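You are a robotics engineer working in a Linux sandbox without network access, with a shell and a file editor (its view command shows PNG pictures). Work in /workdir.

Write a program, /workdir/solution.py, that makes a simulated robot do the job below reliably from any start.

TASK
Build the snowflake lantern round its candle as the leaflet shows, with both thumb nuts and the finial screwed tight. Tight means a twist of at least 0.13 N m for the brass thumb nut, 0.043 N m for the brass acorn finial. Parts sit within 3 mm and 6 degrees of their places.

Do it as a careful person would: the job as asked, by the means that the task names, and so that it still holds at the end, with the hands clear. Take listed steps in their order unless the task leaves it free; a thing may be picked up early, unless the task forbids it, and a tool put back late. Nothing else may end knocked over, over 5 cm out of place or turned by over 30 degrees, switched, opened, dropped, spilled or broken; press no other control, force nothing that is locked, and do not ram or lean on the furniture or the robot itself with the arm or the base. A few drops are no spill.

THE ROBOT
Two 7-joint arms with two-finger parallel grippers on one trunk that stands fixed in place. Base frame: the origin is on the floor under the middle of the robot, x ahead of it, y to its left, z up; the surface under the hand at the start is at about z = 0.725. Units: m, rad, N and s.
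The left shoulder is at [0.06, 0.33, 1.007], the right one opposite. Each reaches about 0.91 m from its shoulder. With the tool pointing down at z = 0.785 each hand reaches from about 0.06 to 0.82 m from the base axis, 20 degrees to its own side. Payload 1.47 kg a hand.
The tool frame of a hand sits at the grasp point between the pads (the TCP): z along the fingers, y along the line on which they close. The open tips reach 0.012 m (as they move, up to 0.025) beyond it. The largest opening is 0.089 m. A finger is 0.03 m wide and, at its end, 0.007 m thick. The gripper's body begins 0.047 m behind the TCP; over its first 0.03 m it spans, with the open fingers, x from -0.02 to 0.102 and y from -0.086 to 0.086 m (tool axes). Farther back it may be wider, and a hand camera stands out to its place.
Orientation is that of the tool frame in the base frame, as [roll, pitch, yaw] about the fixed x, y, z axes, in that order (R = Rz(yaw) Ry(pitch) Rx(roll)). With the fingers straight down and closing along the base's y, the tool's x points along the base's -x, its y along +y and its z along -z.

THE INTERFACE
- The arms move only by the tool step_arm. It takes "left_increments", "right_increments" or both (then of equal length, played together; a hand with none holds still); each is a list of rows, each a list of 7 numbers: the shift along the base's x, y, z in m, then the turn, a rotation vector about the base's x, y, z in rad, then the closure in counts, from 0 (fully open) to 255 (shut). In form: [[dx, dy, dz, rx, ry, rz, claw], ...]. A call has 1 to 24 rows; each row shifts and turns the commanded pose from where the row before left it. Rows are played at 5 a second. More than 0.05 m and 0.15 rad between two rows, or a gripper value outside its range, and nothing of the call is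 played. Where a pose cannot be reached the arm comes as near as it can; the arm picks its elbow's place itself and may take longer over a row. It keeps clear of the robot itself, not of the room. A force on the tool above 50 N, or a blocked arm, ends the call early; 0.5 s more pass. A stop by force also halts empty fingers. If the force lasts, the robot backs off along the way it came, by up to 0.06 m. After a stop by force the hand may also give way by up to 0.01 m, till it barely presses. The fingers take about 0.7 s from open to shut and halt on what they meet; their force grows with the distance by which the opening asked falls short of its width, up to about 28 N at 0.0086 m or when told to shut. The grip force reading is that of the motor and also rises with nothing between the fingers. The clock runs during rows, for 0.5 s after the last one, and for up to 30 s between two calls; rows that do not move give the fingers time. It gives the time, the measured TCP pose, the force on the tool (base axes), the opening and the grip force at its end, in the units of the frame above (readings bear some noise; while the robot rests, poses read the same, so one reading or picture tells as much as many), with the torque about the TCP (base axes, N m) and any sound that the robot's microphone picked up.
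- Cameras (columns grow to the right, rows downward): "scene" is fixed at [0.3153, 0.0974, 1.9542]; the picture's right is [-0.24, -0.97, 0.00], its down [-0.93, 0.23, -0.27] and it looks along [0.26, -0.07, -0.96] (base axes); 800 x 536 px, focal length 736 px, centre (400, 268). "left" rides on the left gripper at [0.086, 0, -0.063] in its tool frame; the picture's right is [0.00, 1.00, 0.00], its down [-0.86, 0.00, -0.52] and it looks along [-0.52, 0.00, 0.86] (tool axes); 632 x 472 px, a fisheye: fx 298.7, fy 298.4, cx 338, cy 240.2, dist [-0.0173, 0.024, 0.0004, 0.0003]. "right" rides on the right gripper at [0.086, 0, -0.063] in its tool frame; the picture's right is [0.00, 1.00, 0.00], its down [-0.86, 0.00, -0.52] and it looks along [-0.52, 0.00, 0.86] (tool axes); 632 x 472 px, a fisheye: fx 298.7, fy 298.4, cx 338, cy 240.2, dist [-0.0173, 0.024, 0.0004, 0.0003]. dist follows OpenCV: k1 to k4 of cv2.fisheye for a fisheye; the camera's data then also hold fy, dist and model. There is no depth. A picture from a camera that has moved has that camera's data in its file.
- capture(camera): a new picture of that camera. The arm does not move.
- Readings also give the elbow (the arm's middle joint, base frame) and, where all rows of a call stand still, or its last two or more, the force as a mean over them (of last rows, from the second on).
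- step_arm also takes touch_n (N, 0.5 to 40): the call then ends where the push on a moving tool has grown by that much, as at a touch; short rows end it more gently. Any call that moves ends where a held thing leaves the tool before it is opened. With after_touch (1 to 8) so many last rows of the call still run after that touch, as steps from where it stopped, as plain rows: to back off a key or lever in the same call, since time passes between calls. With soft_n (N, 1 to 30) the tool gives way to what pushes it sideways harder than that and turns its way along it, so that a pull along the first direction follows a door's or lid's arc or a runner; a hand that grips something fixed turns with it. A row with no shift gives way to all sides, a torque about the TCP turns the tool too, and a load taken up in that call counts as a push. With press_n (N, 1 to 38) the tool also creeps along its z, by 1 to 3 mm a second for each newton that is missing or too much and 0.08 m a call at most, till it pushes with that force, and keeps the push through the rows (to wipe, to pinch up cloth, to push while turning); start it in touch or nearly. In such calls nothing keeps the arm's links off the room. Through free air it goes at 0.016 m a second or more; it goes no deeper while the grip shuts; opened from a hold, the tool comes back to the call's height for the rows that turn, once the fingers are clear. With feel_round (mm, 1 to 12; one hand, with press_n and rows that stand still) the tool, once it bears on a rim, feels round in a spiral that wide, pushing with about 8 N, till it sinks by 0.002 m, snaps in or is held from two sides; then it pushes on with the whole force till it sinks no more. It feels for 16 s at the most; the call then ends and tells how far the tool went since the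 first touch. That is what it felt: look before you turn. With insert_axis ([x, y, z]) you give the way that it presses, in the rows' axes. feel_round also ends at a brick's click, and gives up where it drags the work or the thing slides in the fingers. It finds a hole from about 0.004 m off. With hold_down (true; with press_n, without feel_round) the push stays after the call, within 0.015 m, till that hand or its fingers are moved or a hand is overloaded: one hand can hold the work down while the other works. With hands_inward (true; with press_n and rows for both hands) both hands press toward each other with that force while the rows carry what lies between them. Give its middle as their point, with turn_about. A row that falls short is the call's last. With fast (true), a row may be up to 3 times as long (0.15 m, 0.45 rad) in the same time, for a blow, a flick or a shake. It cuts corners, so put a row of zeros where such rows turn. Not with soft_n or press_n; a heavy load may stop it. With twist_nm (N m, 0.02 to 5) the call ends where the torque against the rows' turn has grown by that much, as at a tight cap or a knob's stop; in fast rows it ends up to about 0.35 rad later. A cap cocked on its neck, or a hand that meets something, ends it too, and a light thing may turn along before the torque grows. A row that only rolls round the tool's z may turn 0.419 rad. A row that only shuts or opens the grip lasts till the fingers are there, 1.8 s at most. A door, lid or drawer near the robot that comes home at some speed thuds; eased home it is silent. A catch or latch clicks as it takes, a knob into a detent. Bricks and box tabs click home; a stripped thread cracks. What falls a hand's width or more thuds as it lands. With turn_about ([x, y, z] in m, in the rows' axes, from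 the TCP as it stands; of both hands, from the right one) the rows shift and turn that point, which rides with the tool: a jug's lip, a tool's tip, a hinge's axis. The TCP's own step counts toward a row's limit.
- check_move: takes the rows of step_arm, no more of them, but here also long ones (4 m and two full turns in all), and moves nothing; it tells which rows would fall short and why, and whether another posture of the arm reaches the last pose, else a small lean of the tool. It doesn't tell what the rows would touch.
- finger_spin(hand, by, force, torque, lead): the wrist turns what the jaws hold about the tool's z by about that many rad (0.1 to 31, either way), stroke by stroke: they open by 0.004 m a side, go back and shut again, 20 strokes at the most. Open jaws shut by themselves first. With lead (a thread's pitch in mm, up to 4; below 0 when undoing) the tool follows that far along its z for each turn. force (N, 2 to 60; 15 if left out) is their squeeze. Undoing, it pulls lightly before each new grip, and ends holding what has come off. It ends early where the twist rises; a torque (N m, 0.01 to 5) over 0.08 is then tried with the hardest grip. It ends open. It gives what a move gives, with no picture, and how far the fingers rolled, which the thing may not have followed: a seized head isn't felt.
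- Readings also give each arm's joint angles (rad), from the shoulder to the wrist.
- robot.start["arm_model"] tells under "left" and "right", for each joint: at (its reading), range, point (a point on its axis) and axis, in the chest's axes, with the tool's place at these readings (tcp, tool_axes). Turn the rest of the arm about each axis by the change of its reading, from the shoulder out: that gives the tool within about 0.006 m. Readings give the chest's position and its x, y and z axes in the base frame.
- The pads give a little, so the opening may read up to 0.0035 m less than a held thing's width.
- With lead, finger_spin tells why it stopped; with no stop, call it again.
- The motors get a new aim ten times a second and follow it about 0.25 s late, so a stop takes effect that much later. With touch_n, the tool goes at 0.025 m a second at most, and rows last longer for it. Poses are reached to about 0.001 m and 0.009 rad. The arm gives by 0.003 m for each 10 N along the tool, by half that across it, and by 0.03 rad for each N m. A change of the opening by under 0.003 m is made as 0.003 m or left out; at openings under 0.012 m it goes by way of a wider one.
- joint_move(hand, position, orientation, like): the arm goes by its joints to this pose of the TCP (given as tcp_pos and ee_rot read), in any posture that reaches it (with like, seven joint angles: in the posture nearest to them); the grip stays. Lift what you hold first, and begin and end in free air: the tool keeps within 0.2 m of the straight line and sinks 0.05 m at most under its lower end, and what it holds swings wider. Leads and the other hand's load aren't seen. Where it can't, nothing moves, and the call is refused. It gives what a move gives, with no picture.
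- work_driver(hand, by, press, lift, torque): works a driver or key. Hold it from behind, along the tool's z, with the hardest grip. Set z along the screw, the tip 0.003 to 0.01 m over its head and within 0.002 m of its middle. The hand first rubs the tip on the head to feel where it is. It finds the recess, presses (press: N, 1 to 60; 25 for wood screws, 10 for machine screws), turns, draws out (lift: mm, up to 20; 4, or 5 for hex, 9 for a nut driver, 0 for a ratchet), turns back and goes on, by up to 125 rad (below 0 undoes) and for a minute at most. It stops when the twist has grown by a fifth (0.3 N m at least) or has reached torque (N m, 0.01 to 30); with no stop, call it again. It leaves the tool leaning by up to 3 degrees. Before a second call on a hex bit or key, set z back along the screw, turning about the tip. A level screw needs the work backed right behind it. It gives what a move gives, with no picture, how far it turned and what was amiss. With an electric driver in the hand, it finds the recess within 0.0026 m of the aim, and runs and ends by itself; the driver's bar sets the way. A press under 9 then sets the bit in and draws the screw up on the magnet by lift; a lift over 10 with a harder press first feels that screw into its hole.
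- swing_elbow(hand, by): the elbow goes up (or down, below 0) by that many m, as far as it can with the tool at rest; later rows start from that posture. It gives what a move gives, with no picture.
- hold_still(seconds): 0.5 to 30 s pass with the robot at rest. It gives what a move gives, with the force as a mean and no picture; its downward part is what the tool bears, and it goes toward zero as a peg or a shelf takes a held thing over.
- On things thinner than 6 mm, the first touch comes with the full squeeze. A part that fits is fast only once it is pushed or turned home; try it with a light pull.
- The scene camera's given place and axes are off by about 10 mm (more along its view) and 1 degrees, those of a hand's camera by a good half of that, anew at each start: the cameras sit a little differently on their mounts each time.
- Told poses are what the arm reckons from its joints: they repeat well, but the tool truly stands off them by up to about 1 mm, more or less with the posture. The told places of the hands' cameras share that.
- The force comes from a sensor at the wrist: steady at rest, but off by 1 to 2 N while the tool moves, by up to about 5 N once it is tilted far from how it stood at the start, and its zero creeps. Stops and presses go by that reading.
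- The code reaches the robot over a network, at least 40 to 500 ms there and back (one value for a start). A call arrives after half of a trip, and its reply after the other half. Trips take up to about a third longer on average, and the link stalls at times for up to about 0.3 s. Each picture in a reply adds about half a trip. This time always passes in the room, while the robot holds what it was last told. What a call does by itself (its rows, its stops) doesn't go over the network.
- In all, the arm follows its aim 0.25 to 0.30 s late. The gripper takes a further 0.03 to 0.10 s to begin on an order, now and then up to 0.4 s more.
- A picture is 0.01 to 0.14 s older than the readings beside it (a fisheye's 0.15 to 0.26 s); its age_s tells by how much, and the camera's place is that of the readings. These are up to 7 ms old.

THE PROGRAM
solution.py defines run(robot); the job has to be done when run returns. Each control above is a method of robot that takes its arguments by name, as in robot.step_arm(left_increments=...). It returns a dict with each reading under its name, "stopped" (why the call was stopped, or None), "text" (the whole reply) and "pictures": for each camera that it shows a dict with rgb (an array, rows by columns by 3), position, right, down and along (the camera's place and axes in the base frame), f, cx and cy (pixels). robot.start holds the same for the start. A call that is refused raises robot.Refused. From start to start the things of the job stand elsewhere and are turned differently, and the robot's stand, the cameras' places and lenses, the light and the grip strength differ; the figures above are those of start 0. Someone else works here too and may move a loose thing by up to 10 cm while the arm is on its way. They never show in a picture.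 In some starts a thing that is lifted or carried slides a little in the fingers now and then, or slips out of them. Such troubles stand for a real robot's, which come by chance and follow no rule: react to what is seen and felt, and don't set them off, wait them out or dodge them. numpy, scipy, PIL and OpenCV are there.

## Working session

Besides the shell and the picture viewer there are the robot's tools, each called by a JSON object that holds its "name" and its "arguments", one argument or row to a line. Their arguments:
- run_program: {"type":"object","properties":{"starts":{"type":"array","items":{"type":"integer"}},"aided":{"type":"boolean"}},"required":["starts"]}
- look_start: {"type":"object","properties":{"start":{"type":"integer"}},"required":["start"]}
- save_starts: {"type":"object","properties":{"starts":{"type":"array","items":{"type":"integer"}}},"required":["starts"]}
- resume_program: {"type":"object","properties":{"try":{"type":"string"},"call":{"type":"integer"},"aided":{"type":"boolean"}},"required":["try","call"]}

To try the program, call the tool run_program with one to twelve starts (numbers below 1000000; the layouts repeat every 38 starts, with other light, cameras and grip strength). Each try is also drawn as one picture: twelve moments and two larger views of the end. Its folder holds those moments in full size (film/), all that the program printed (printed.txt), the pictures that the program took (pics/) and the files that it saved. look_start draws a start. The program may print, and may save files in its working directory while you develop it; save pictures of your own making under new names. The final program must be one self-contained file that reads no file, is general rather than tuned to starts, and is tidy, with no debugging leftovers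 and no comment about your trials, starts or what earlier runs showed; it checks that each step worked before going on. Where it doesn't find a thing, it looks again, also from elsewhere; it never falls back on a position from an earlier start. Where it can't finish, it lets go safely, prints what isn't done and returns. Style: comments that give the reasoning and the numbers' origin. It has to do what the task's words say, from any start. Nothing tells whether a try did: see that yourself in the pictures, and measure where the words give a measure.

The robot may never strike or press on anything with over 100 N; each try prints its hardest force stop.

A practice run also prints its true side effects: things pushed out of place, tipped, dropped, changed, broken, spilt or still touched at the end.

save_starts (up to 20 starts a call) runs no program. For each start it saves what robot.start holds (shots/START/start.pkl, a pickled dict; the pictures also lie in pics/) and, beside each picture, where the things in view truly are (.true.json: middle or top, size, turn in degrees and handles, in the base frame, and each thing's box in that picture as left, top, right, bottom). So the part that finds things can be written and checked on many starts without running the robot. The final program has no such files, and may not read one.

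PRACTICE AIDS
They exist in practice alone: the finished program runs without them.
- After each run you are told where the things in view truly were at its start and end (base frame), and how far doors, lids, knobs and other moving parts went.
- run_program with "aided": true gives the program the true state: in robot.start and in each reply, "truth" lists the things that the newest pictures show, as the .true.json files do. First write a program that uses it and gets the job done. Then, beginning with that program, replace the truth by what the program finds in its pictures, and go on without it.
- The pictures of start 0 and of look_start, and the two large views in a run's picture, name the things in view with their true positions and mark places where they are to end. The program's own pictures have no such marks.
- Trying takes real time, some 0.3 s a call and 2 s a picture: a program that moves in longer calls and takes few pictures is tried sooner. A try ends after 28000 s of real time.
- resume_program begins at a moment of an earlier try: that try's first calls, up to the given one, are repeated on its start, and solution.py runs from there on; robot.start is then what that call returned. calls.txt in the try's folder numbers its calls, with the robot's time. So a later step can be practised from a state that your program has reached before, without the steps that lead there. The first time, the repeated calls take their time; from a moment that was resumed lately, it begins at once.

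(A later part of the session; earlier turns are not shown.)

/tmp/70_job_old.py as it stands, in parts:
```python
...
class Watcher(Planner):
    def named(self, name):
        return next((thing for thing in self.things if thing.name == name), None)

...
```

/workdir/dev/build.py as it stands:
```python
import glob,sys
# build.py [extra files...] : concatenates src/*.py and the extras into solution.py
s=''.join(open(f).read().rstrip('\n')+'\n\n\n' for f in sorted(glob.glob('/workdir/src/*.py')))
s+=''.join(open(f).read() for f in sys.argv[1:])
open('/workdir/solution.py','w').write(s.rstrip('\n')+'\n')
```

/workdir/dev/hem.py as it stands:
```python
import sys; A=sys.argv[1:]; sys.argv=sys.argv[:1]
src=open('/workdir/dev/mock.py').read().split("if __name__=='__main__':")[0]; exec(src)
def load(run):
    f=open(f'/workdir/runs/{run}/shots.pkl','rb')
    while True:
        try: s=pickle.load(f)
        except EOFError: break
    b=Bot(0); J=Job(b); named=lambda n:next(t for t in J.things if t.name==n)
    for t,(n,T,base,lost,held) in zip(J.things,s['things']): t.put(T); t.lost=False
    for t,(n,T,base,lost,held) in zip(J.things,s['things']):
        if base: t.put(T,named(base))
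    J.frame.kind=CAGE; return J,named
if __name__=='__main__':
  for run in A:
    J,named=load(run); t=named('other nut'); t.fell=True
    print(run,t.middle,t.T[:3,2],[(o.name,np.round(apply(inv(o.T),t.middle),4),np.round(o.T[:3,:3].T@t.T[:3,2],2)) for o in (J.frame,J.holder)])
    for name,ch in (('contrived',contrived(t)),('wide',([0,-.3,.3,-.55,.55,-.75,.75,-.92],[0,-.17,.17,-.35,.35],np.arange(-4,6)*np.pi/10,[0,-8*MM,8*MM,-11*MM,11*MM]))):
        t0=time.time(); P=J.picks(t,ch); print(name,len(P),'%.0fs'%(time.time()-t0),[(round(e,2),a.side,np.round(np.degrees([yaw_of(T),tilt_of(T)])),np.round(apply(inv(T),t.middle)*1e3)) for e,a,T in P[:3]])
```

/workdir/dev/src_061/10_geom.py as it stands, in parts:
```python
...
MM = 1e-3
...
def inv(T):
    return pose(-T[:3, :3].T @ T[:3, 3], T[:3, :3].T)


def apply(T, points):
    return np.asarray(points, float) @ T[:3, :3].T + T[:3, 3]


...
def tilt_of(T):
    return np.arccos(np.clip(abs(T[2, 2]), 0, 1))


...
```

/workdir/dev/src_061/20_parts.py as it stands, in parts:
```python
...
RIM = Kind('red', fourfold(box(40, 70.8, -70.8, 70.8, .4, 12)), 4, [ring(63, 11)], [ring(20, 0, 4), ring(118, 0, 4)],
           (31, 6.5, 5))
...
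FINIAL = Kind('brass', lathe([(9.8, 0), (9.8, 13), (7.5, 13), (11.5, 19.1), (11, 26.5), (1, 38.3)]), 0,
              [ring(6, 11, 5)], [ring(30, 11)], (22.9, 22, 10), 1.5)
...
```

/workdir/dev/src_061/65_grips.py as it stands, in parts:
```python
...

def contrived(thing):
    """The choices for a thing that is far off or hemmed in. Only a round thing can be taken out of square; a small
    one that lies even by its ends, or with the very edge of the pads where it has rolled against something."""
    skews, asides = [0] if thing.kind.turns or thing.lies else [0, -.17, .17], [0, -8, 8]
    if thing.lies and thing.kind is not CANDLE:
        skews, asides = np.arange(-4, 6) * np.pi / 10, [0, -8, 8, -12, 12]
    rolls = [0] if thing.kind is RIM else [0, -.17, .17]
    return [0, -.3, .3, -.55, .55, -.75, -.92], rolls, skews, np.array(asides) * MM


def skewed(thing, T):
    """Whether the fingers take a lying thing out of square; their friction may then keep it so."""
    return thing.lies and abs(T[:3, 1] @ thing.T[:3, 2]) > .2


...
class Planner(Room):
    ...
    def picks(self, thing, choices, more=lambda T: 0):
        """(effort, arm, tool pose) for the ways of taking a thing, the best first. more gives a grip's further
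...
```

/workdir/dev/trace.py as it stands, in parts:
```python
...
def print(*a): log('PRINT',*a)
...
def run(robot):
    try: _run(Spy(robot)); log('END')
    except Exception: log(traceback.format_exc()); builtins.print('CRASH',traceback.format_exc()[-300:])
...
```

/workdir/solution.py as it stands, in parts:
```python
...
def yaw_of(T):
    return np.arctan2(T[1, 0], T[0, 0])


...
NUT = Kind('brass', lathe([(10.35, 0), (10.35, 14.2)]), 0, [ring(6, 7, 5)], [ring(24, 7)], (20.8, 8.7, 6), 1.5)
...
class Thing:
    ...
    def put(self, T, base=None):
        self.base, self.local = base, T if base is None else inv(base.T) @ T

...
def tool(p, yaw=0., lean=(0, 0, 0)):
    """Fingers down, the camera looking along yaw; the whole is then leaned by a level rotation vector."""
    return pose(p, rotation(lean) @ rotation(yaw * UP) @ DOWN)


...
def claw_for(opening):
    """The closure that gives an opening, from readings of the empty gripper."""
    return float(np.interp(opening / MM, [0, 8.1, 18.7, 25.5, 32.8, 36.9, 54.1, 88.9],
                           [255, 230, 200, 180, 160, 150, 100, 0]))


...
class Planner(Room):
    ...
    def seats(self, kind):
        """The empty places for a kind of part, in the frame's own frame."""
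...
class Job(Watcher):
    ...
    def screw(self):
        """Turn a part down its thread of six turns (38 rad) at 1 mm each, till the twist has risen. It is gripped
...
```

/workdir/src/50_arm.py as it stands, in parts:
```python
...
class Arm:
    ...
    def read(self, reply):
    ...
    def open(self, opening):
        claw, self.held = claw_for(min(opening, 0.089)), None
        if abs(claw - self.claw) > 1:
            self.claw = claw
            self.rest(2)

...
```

```bash
cd /workdir; cat dev/s_hold.py; sed -n 455,468p runs/061_start219/log.txt | cut -c1-200; grep -n "build_in\|PRINT" runs/061_start223/log.txt | head -16| cut -c1-120; grep -E "^(63[1-9]|640)\b" runs/061_start223/calls.txt | cut -c1-200
```

```text
S=[]; f=open(f"/workdir/runs/{cfg['run']}/shots.pkl",'rb')
while True:
    try: S.append(pickle.load(f))
    except EOFError: break
s=[s for s in S if int(s['tag'])<=cfg['call']][-1]
arm=next(a for a in J.arms if a.side==s['h'])
for t,e in zip(J.things,s['things']):
    if e[4]: arm.held=t; arm.grasp=inv(s['at'])@e[1]; arm.claw=255.; t.put(arm.at@arm.grasp); t.lost=False
if cfg.get('first'): exec(cfg['first'])
J.run()
1265.7 c672    = see 0.0002 nut <0.6230 -0.2093 0.7250 y0.0 t0.0> ttilt 180 err [0.0, 0.7, 0.1] yaw 42.0 
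1267.6 c674     look 105 right <0.6227 -0.2087 0.7983 y101.9 t0.0>
1267.6 c674    = see 0.0003 nut <0.6228 -0.2093 0.7250 y0.0 t0.0> ttilt 180 err [-0.2, 0.7, 0.1] yaw 42.0 
1281.5 c683   = take True op 0.0209 
1281.5 c683   bring right
1281.5 c683    park left
1285.5 c686    look 106 right <0.4764 -0.1733 0.9385 y48.5 t0.2>
1285.5 c686    = see_in_hand None grasp [-0.2, 0.0, 28.9] tilt 0.2  ttilt 180 err [0.2, 0.5, -0.3] yaw 41.7 
1285.5 c686    = see 0.0007 frame <0.4172 -0.1215 0.7250 y93.5 t0.0> ttilt 0 err [0.2, -0.5, -6.0] yaw 0.5 
1285.5 c686   = bring <-0.0560 -0.0560 0.1580 y0.0 t0.0>  
1285.5 c686   set_on_stud right <-0.0560 -0.0560 0.1580 y0.0 t0.0>
1291.2 c690    = hover True <0.4769 -0.1739 0.9270 y48.5 t0.3> 
1292.5 c691    = weigh 0.2100  
1294.9 c692     STOP in row 8 (right hand): the force on the tool changed by as muc [0.477, -0.1736, 0.9231] [-0.4, -0.6, 0.1] [0.06, 0.01, 0.0] {}
35: 135.5 c66   build_in candle
54: 187.0 c92   build_in pane
74: 251.0 c126  build_in pane
83: 268.1 c138  PRINT Setback: the pane slipped out of the fingers
85: 269.5 c139  build_in pane
105: 321.9 c169  build_in pane
127: 386.5 c204  build_in pane
147: 442.1 c235  build_in rim
158: 461.7 c248  PRINT Setback: the rim slipped out of the fingers
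178: 503.8 c276  build_in rim
201: 577.6 c310  build_in nut
228: 793.2 c353  build_in other nut
238: 818.1 c367  PRINT Setback: the other nut slipped out of the fingers
255: 857.8 c393  build_in other nut
280: 946.1 c439  PRINT Setback: the other nut slipped out of the fingers
297: 987.7 c466  build_in other nut
631 1294.9 s step_arm
632 1296.7 s step_arm
633 1302.1 s step_arm
634 1303.3 s step_arm
635 1304.7 s step_arm
636 1305.9 s step_arm
637 1307.1 s step_arm
638 1308.3 s step_arm
639 1377.4 s finger_spin
640 1379.0 s step_arm
```

```bash
cd /workdir; cat > dev/s_screw.py <<'E'
arm=J.arms[0]; arm.claw=claw_for(arm.opening); t=J.named('other nut'); arm.held=None
seat=J.seats(NUT)[0]; t.put(J.frame.T@seat,J.frame); t.lost=False; t.rolled=14.99
J.screwing=arm,t,tool([0.4594,-0.0289,0.9177],np.radians(-129+180))
top=J.screwing[2]; top[0,3]+=0.0035
J.screw()
J.run()
E
echo "dict(run='061_start223',call=639,until='roof',script='s_screw.py')" > dev/res.txt; python dev/build.py dev/trace.py dev/resume.py; python - <<'E'
import sys; sys.path.insert(0,'/workdir')
import solution as S, numpy as np
T=S.tool([0,0,0],np.radians(51)); print(np.degrees(S.yaw_of(T)))
E
```

```text
-129.00000000000003
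```

{"name": "resume_program", "arguments": {
  "try": "061_start223",
  "call": 639,
  "aided": true
}}

```text
start 223: the program ran to its end; ended at 1511 s after 26 calls; force stops 0; side effects: none; picture: runs/062_start223/film.png
truly, at the start (base frame, m): red lantern frame middle [0.521, -0.078, 0.81], turned 96.0 degrees; cream church candle middle [0.687, -0.254, 0.772], turned -16.0 degrees; snowflake pane middle [0.49, 0.116, 0.793], turned -75.0 degrees; snowflake pane middle [0.537, 0.128, 0.793], turned -75.0 degrees; snowflake pane middle [0.579, 0.14, 0.793], turned -75.0 degrees; snowflake pane middle [0.625, 0.152, 0.793], turned -75.0 degrees; red top rim middle [0.655, -0.424, 0.731], turned 12.0 degrees; green lantern roof middle [0.73, 0.415, 0.761], turned -43.0 degrees; brass thumb nut middle [0.65, -0.117, 0.732], turned -146.0 degrees; brass thumb nut middle [0.67, -0.037, 0.732], turned 114.0 degrees; brass acorn finial middle [0.728, 0.269, 0.737], turned 23.0 degrees
truly, at the end (base frame, m): red lantern frame middle [0.519, -0.074, 0.81], turned 96.0 degrees; cream church candle middle [0.519, -0.073, 0.785], turned -107.0 degrees; snowflake pane middle [0.523, -0.13, 0.807], turned -175.0 degrees; snowflake pane middle [0.575, -0.069, 0.807], turned -84.0 degrees; snowflake pane middle [0.514, -0.019, 0.807], turned 6.0 degrees; snowflake pane middle [0.463, -0.079, 0.807], turned -85.0 degrees; red top rim middle [0.518, -0.075, 0.877], turned 96.0 degrees; green lantern roof middle [0.73, 0.415, 0.761], turned -43.0 degrees; brass thumb nut middle [0.457, -0.024, 0.89], turned -9.0 degrees; brass thumb nut middle [0.58, -0.124, 0.89], turned 61.0 degrees; brass acorn finial middle [0.728, 0.269, 0.737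], turned 23.0 degrees; pane holder middle [0.558, 0.134, 0.739], turned -75.0 degrees; snowflake lantern leaflet middle [0.87, 0.012, 0.858], turned -88.0 degrees
```

```bash
cd /workdir; cut -c1-260 runs/062_start223/log.txt; echo "dict(run='061_start219',call=686,until='roof',script='s_hold.py')" > dev/res.txt
```

```text
   0.0 c639  screw
1380.2 c641    swing_elbow {'hand': 'left', 'by': 0.22376227492606704}
1388.6 c643   = wind_back None [-0.08, 0.34, 0.92, 1.79, -0.29, 1.16, 1.08] 
1389.8 c644   park right
1391.1 c645   swing_elbow {'hand': 'left', 'by': 0.02}
1395.9 c648    look 0 left <0.4628 -0.0290 0.9576 y-128.8 t0.3>
1395.9 c648   = see 0.0069 frame <0.5187 -0.0756 0.7250 y95.1 t0.0> ttilt 0 err [-0.3, -1.6, -6.0] yaw 0.1 
1404.5 c654    swing_elbow {'hand': 'left', 'by': 0.030543346197977606}
1409.9 c655   = wind_back None [0.78, 0.22, -0.06, 1.79, 0.03, 1.13, 1.46] 
1462.2 c657   SPIN {'hand': 'left', 'by': 15, 'lead': 1.0, 'torque': 0.2} {'stopped': None, 'time_s': 1462.2, 'fingers rolled': 14.992, 'strokes': 6} [0.4575, -0.0235, 0.9134] [-0.02, 0.04, 0.0] [0.415, 0.276, 0.344, 1.866, -0.117, 1.026, -0.874]
1466.6 c658   = wind_back None [0.65, 0.26, 0.09, 1.87, -0.04, 1.02, 1.45] 
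1509.1 c664   SPIN {'hand': 'left', 'by': 15, 'lead': 1.0, 'torque': 0.2} {'stopped': 'the twist at the wrist rose to the torque asked for', 'time_s': 1509.1, 'fingers rolled': 7.889, 'strokes': 5} [0.4567, -0.0233, 0.9108] [-0.04, 0.02, 0.0] [0.382, 0.276, 0.
1510.7 c665  draw_back
1510.7 c665  END
```

{"name": "resume_program", "arguments": {
  "try": "061_start219",
  "call": 686,
  "aided": true
}}

```text
start 219: the program ran to its end; ended at 2189 s after 361 calls; force stops 0; side effects: none; picture: runs/063_start219/film.png
truly, at the start (base frame, m): red lantern frame middle [0.705, -0.123, 0.81], turned 92.0 degrees; cream church candle middle [0.521, -0.053, 0.772], turned 160.0 degrees; snowflake pane middle [0.562, 0.066, 0.793], turned -82.0 degrees; snowflake pane middle [0.61, 0.073, 0.793], turned -82.0 degrees; snowflake pane middle [0.653, 0.079, 0.793], turned -82.0 degrees; snowflake pane middle [0.7, 0.086, 0.793], turned -82.0 degrees; red top rim middle [0.688, -0.454, 0.731], turned 26.0 degrees; green lantern roof middle [0.839, 0.243, 0.761], turned 145.0 degrees; brass thumb nut middle [0.593, -0.247, 0.732], turned -177.0 degrees; brass thumb nut middle [0.492, -0.315, 0.732], turned -8.0 degrees; brass acorn finial middle [0.68, 0.277, 0.737], turned 30.0 degrees
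truly, at the end (base frame, m): red lantern frame middle [0.416, -0.121, 0.81], turned 93.0 degrees; cream church candle middle [0.417, -0.121, 0.785], turned 36.0 degrees; snowflake pane middle [0.413, -0.064, 0.807], turned 3.0 degrees; snowflake pane middle [0.36, -0.123, 0.807], turned -87.0 degrees; snowflake pane middle [0.472, -0.118, 0.807], turned -87.0 degrees; snowflake pane middle [0.419, -0.176, 0.807], turned 3.0 degrees; red top rim middle [0.416, -0.121, 0.877], turned 93.0 degrees; green lantern roof middle [0.839, 0.243, 0.761], turned 145.0 degrees; brass thumb nut middle [0.357, -0.068, 0.89], turned -121.0 degrees; brass thumb nut middle [0.475, -0.174, 0.89], turned 178.0 degrees; brass acorn finial middle [0.68, 0.277, 0.737], turned 30.0 degrees; pane holder middle [0.631, 0.076, 0.739], turned -82.0 degrees
```

```bash
cd /workdir; cat > /tmp/t3.py <<'E'
import sys; sys.argv=sys.argv[:1]
exec(open('/workdir/dev/hem.py').read().split("if __name__=='__main__':\n  for")[0])
J,named=load('061_start215')
for n in ('nut','other nut'):
    t=named(n)
    if t.base is not None: continue
    print(n,t.middle,t.T[:3,2],np.round(apply(inv(J.frame.T),t.middle),4))
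    for name,ch in (('a12',([0,-.3,.3,-.55,.55,-.75,-.92],[0,-.17,.17],[0,-.17,.17],np.array([0,-8,8,-12,12])*MM)),):
        t0=time.time(); P=J.picks(t,ch); print(name,len(P),'%.0fs'%(time.time()-t0),[(round(e,2),a.side,np.round(np.degrees([yaw_of(T),tilt_of(T)])),np.round(apply(inv(T),t.middle)*1e3)) for e,a,T in P[:3]])
E
python dev/build.py; timeout 400 python /tmp/t3.py; grep -n "PRINT" runs/063_start219/log.txt
```

```text
nut [ 0.491 -0.24   0.732] [ 0.  0. -1.] [-0.206  0.072  0.007]
a12 1826 14s [(np.float64(0.2), 'right', array([-78.,   0.]), array([ 0.,  0., 21.])), (np.float64(0.2), 'right', array([-108.,    0.]), array([ 0.,  0., 21.])), (np.float64(0.2), 'right', array([-48.,   0.]), array([ 0.,  0., 21.]))]
other nut [ 0.568 -0.104  0.732] [0. 0. 1.] [-0.085 -0.026  0.007]
a12 1 26s [(np.float64(2.36), 'right', array([-76.,  17.]), array([-10.,   0.,  28.]))]
17:1321.4 c708  PRINT Setback: the other nut slipped out of the fingers
70:1452.2 c782  PRINT Setback: the other nut is upside down
111:1547.2 c835  PRINT Setback: the nut is upside down
184:1869.9 c943  PRINT Setback: the nut slipped out of the fingers
```

```bash
cd /workdir; python - <<'E'
p='src/65_grips.py'; s=open(p).read()
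old=s[s.index('def contrived'):s.index('def skewed')]
new='''def contrived(thing):
    """The choices for a thing that is far off or hemmed in. Only a round thing can be taken out of square. A small one
    is even taken by its ends as it lies, or with the very edge of the pads where it has rolled against something."""
    small = thing.kind in (NUT, FINIAL)
    skews = [0] if thing.kind.turns or thing.lies else [0, -.17, .17]
    if small and thing.lies:
        skews = np.arange(-4, 6) * np.pi / 10
    rolls = [0] if thing.kind is RIM else [0, -.17, .17]
    return [0, -.3, .3, -.55, .55, -.75, -.92], rolls, skews, np.array([0, -8, 8] + [-12, 12] * small) * MM


'''
open(p,'w').write(s.replace(old,new))
E
python dev/build.py; cat dev/mc.sh; (bash dev/mc.sh 12 > /tmp/mc12.txt 2>&1 &) ; cat src/10_geom.py src/20_parts.py
```

```text
#!/bin/bash
# mc.sh SEED
cd /workdir; export OMP_NUM_THREADS=1
timeout 560 python dev/mock.py 0 38 2 $1 > /tmp/m0.txt 2>&1 & timeout 560 python dev/mock.py 1 38 2 $1 > /tmp/m1.txt 2>&1; wait
cat /tmp/m0.txt /tmp/m1.txt | sed -E 's/(\[[^]]*\] )(\1)+/\1x /g' | awk '{n++; if (NF>3 || $3+0>60) print} END{print n" runs"}'
"""Build the snowflake lantern: candle, four panes, rim, two thumb nuts, roof and finial, in the leaflet's order.

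Seeing. The hands' cameras are calibrated on the fingers and the frame. Things are found by their colour, and their
poses by fitting their outlines. Each is looked at again just before it is taken, since it may have been moved.
Planning. Grips and ways are checked against a model of the arm and of all things on the table. A part that lies,
or is too far off to go straight in, is first put down at a better spot; a frame that is too far off is drawn nearer.
Building. Every part is lowered till it touches, and counts as in only at the height of its seat. A nut or the finial
is screwed till the twist has risen after the full length of its thread.
Trouble. Whatever does not go as planned raises a Setback: the hands draw back, what is missing is looked for anew,
and the job goes on from there.
"""
from collections import Counter
from contextlib import suppress
from functools import lru_cache
from itertools import cycle, permutations, product

import cv2
import numpy as np
from scipy import ndimage
from scipy.spatial.transform import Rotation

MM = 1e-3
UP = np.array([0., 0., 1.])


# ---------------------------------------------------------------- poses (4 x 4 matrices)

def unit(v):
    return v / np.maximum(np.linalg.norm(v, axis=-1, keepdims=True), 1e-12)


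def wrap(angle, period=2 * np.pi):
    return (angle + period / 2) % period - period / 2


def rotation(vector):
    return Rotation.from_rotvec(np.asarray(vector, float)).as_matrix()


def rotvec(R):
    return Rotation.from_matrix(R[:3, :3]).as_rotvec()


def turn_onto(a, b):
    """The least turn that takes one unit vector onto another."""
    return rotation(unit(np.cross(a, b)) * np.arccos(np.clip(a @ b, -1, 1)))


def pose(p=(0, 0, 0), R=None):
    T = np.eye(4)
    T[:3, 3] = p
    if R is not None:
        T[:3, :3] = R
    return T


def upright(x, y, z, yaw=0.):
    return pose((x, y, z), rotation(yaw * UP))


def nudge(d):
    """The pose of a shift d[:3] and a turn d[3:]."""
    return pose(d[:3], rotation(d[3:]))


def inv(T):
    return pose(-T[:3, :3].T @ T[:3, 3], T[:3, :3].T)


def apply(T, points):
    return np.asarray(points, float) @ T[:3, :3].T + T[:3, 3]


def shifted(T, d):
    return pose(T[:3, 3] + d, T[:3, :3])


def yaw_of(T):
    return np.arctan2(T[1, 0], T[0, 0])


def tilt_of(T):
    return np.arccos(np.clip(abs(T[2, 2]), 0, 1))


def heading(angle):
    return np.array([np.cos(angle), np.sin(angle), 0.])


# ---------------------------------------------------------------- shapes

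def box(x0, x1, y0, y1, z0, z1):
    """A convex solid is a pair of like polygons, bottom and top. Sizes are given in mm."""
    ring = [(x0, y0), (x1, y0), (x1, y1), (x0, y1)]
    return np.array([[(x, y, z) for x, y in ring] for z in (z0, z1)], float) * MM


def lathe(profile, at=(0, 0), sides=20):
    """Solids of a (radius, height) profile in mm; with four sides the radius is the half width."""
    a = (np.arange(sides) + .5) * 2 * np.pi / sides
    grow = 2 ** .5 if sides == 4 else 2 / (1 + np.cos(np.pi / sides))
    rings = [np.c_[at[0] + r * grow * np.cos(a), at[1] + r * grow * np.sin(a), np.full(sides, z)] * MM
             for r, z in profile]
    return [np.array(pair) for pair in zip(rings, rings[1:]) if pair[1][0, 2] > pair[0][0, 2]]


def fourfold(*solids):
    return [s @ rotation(k * np.pi / 2 * UP).T for k in range(4) for s in solids]


class Shape:
    """A union of convex solids, with points strewn along their edges."""

    def __init__(self, solids, spacing=3 * MM, counts=None):
        self.solids, self.planes, edges = solids, [], []
        for low, top in solids:
            k, middle = len(low), (low.mean(0) + top.mean(0)) / 2
            faces = [(low[i], np.cross(top[(i + 1) % k] - low[i], top[i] - low[(i + 1) % k])) for i in range(k)]
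            faces += [(ring[0], np.cross(ring[1] - ring[0], ring[2] - ring[1])) for ring in (low, top)]
            normals = [unit(n) * np.sign(n @ (p - middle)) for p, n in faces]
            self.planes.append(np.array([[*n, n @ p] for n, (p, _) in zip(normals, faces)]))
            for i in range(k):
                j = (i + 1) % k
                edges += [(low[i], low[j], normals[i], normals[k]), (top[i], top[j], normals[i], normals[k + 1]),
                          (low[j], top[j], normals[i], normals[j])]
        a, b, n1, n2 = map(np.array, zip(*edges))
        if counts is None:
            counts = np.maximum(1, np.round(np.linalg.norm(b - a, axis=1) / spacing)).astype(int)
        self.counts = counts
        e = np.repeat(np.arange(len(a)), counts)
        t = np.concatenate([(np.arange(n) + .5) / n for n in counts])
        self.points = a[e] + t[:, None] * (b - a)[e]
        self.along, self.n1, self.n2 = unit(b - a)[e], n1[e], n2[e]
        owner = np.repeat(np.arange(len(solids)), [3 * s.shape[1] for s in solids])[e]
        self.hulls = [np.r_[solid.reshape(-1, 3), self.points[owner == k][::4]] for k, solid in enumerate(solids)]

    def depth(self, eye, points):
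        """Where the rays from eye through the points first meet the shape (1 = at the point, inf = never)."""
        rays, first = points - eye, np.full(len(points), np.inf)
        for planes in self.planes:
            speed = rays @ planes[:, :3].T
            t = (planes[:, 3] - planes[:, :3] @ eye) / np.where(abs(speed) < 1e-12, 1e-12, speed)
            enter, leave = np.where(speed < 0, t, -np.inf).max(1), np.where(speed >= 0, t, np.inf).min(1)
            first = np.where((enter < leave) & (leave > 0), np.minimum(first, enter), first)
        return first

    def outline(self, eye):
        """The points that stand against the background as seen from eye, and the way out at each."""
        rays = self.points - eye
        i = np.flatnonzero((rays * self.n1).sum(1) * (rays * self.n2).sum(1) < 0)
        out = unit(np.cross(self.along[i], rays[i]))
        out *= np.sign((out * (self.n1[i] + self.n2[i])).sum(1))[:, None]
        pixel = np.linalg.norm(rays[i], axis=1, keepdims=True) / 300
        free = np.ones(len(i), bool)
        for gap in (.5, 3.):
            free &= np.isinf(self.depth(eye, self.points[i] + gap * pixel * out))
        return i[free], out[free]


# ---------------------------------------------------------------- the hand's shape

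def finger_reach(opening):
    """How far the tips stand beyond the TCP: they swing on 54 mm links (found by touching the table)."""
    return np.sqrt(0.05415 ** 2 - (opening / 2 - 0.00937) ** 2) - 0.02845


def both_fingers(opening, *solids):
    """Solids given from the inner edge of a finger's tip, placed on both fingers."""
    return [(s + [0, opening / 2, finger_reach(opening)]) * [1, side, 1] for side in (1, -1) for s in solids]


@lru_cache
def finger_tips(opening):
    """Pad, plate and rib of the fingers, as the hand's camera sees them."""
    return Shape(both_fingers(opening, box(-14.4, 13.4, 0, 1.2, -37, -2.53), box(-16, 16.1, 1.2, 7.02, -38, -3.55),
                              box(-8.1, 8.2, 7.02, 13.93, -38, -12.68)), spacing=1.5 * MM)


@lru_cache
def hand_cover(opening):
    """What the fingers and their links hide from the camera, with a margin."""
    return Shape(both_fingers(opening, box(-17, 17, -1, 9, -30, 0), box(-17, 17, -1, 15, -62, -20),
                              box(-22, 22, 2, 45, -85, -45)), spacing=1.)


def skin(solids, spacing=14 * MM):
    """Points all over the boxes that bound some solids."""
    points = []
    for solid in solids:
        low, high = solid.min((0, 1)), solid.max((0, 1))
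        axes = [np.linspace(a, b, 1 + int(np.ceil((b - a) / spacing))) for a, b in zip(low, high)]
        grid = np.stack(np.meshgrid(*axes), -1).reshape(-1, 3)
        points.append(grid[((grid == low) | (grid == high)).any(1)])
    return np.concatenate(points)


@lru_cache
def hand_skin(opening):
    """The whole hand, measured in pictures of the other hand: fingers, links, body, camera, stalk, cable box."""
    wide = 53 + 33 * opening / 0.089
    return skin(both_fingers(opening, box(-15.5, 15.5, 0, 7.3, -12, 0), box(-15.5, 15.5, 0, 14.5, -38, -12),
                             box(-16, 16, 0, 30, -58, -38))
                + [box(-16, 16, -wide, wide, -80, -36 - 20 * opening / 0.089), box(-25, 35, -53, 53, -120, -47),
                   box(-40, 40, -50, 50, -200, -120), box(75, 110, -16, 16, -100, -63),
                   box(35, 80, -6, 6, -125, -90), box(-57, -25, -20, 20, -120, -80)])


# ---------------------------------------------------------------- the parts
# All sizes were measured in the hands' pictures and by touch. A part's origin is the middle of its foot.

TABLE = 0.725


def ring(radius, z, n=8):
    return np.array([radius * heading(a) + z * UP for a in np.arange(n) * 2 * np.pi / n]) * MM


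class Kind:
    """turns: how often the outline repeats round z (0: it is round). core: points that lie in it however it is
    turned. halo: points that lie beside it. hold: the width between the fingers, the height at which they take it
    and how far their tips go past that. extra: solids that are in the way, but not of its colour."""

    def __init__(self, colour, solids, turns, core, halo, hold=(0, 0, 0), spacing=3, extra=()):
        self.colour, self.shape, self.turns = colour, Shape(solids, spacing * MM), turns
        self.core, self.halo = np.vstack(core), np.vstack(halo)
        self.width, self.held_at, self.depth = np.array(hold) * MM
        self.blocks = np.array([(s.min((0, 1)), s.max((0, 1))) for s in [*solids, *extra]])
        self.skin, self.height = skin([*solids, *extra]), self.shape.points[:, 2].max()
        self.radius = np.linalg.norm(self.shape.points[:, :2], axis=1).max()


BASE_TOP, SEAT_FLOOR, POST_TOP, STUD_TOP = 20 * MM, 13 * MM, 146 * MM, 170 * MM
POST_AT = 56 * MM    # posts, studs, the rim's holes and the panes' grooves lie this far from the middle, each way
BAR_AT = 55.4 * MM   # and the middles of the rim's bars this far
SLOTS, SLOT_FLOOR = np.array([-72, -24, 24, 72]) * MM, 6 * MM   # along the holder's y
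ROOF_PLUG, ROOF_STUD = 8.1 * MM, 72 * MM
THREAD = 6 * MM      # a nut or the finial drops over its stud till this much is left to be screwed

STUDS = [box(53, 59, 53, 59, 146, 170), box(-59, -53, -59, -53, 146, 170)]
FRAME = Kind('red', [box(-74, 74, -74, 74, 2.3, 20)]
             + fourfold(box(47.2, 65, 47.2, 65, 20, 146), box(58, 65.3, -47, 47, 20, 29.2)),
             4, [ring(0, 20, 1), ring(25, 20, 4), ring(60, 20)], [ring(125, 0)], (18, 125, 15), 4, STUDS)
RIM = Kind('red', fourfold(box(40, 70.8, -70.8, 70.8, .4, 12)), 4, [ring(63, 11)], [ring(20, 0, 4), ring(118, 0, 4)],
           (31, 6.5, 5))
CAGE = Kind('red', FRAME.shape.solids + [solid + POST_TOP * UP for solid in RIM.shape.solids], 4,
            [ring(63, 157)], [ring(135, 0)], spacing=4, extra=STUDS)   # the frame once the rim is on it
HOLDER = Kind('wood', [box(-65.6, 65.6, -99.5, 99.5, 3, 28)], 2, [ring(0, 28, 1), ring(55, 28)], [ring(135, 0)])
PANE = Kind('glass', [box(-51.5, 51.5, -1.5, 1.5, 0, 124)], 2, [ring(0, 60, 1)], [ring(70, 60)], (3, 110, 14))
CANDLE = Kind('cream', lathe([(25, 3), (25, 93)], sides=32), 0, [ring(12, z, 3) for z in (15, 50, 85)],
              [ring(45, 45)], (50, 75, 11))
ROOF = Kind('green', lathe([(38.8, 0), (38.8, 8.1), (46.1, 8.1), (46.1, 11.9), (18, 38), (18, 58.4), (14.4, 61.4)],
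                           sides=4), 4, [ring(32, 18), ring(10, 48, 4)], [ring(85, 5)], (36, 49, 9), 2,
            extra=[box(-3, 3, -3, 3, 61, 72)])
NUT = Kind('brass', lathe([(10.35, 0), (10.35, 14.2)]), 0, [ring(6, 7, 5)], [ring(24, 7)], (20.8, 8.7, 6), 1.5)
FINIAL = Kind('brass', lathe([(9.8, 0), (9.8, 13), (7.5, 13), (11.5, 19.1), (11, 26.5), (1, 38.3)]), 0,
              [ring(6, 11, 5)], [ring(30, 11)], (22.9, 22, 10), 1.5)


def on_leaflet(*places):
    """Points given by how far right of the sheet's middle and how far up it they are; it leans back by 26 degrees."""
    return [np.array([(-96.5 + .438 * up, -right, .9 * up) for right, up in places]) * MM]


# The leaflet is only an obstacle. It is known by its red drawings and by the blank paper between them.
LEAFLET = Kind('red', [np.array([box(-96.5 + .487 * z, 96.5 - .2 * z, -210, 210, z, z)[0] for z in (low, low + 10)])
                       for low in range(0, 270, 10)], 1,
               on_leaflet((-148, 207), (-48, 207), (47, 207), (145, 205), (-146, 118), (-48, 118), (-95, 28),
                          (73, 50), (133, 50), (103, 19), (103, 82)),
               on_leaflet((-170, 50), (-30, 50), (35, 50), (175, 50), (145, 145), (-98, 150), (0, 150), (-98, 230),
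                          (0, 230), (97, 230), (103, 50)), spacing=20)


class Thing:
    """A thing and its pose. What stands in the holder or sits in the lantern has that as its base, and goes with it."""

    def __init__(self, name, kind, T, base=None):
        self.name, self.kind = name, kind
        self.lost = base is None   # until it has been seen, its pose means nothing
        self.fell, self.failed_grips, self.rolled = False, [], 0.   # rolled: how far it has been screwed
        self.put(T, base)

    def put(self, T, base=None):
        self.base, self.local = base, T if base is None else inv(base.T) @ T

    def drop(self):
        """It has fallen, or may have: it has to be found anew, and may lie any way."""
        self.put(self.T)
        self.lost = self.fell = True

    @property
    def T(self):
        return self.local if self.base is None else self.base.T @ self.local

    @property
    def middle(self):
        return apply(self.T, self.kind.height / 2 * UP)

    @property
    def lies(self):
        return not self.kind.turns and tilt_of(self.T) > 1

    @property
    def inverted(self):
        """A nut's ends look alike, but only one of them takes the thread. Which is up is a guess till it is tried."""
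        return self.kind is NUT and self.T[2, 2] < 0 and not self.lies

    @property
    def askew(self):
        """After a fall the rim or the roof may lean on something, or lie on top of it."""
        return self.kind in (RIM, ROOF) and (self.T[2, 2] < .9995 or self.T[2, 3] > TABLE + 2 * MM)

    def distance(self, points):
        """From each point to the boxes that bound the thing."""
        local, blocks = apply(inv(self.T), points)[:, None], self.kind.blocks
        return np.linalg.norm(np.maximum(np.maximum(blocks[:, 0] - local, local - blocks[:, 1]), 0), axis=2).min(1)
```

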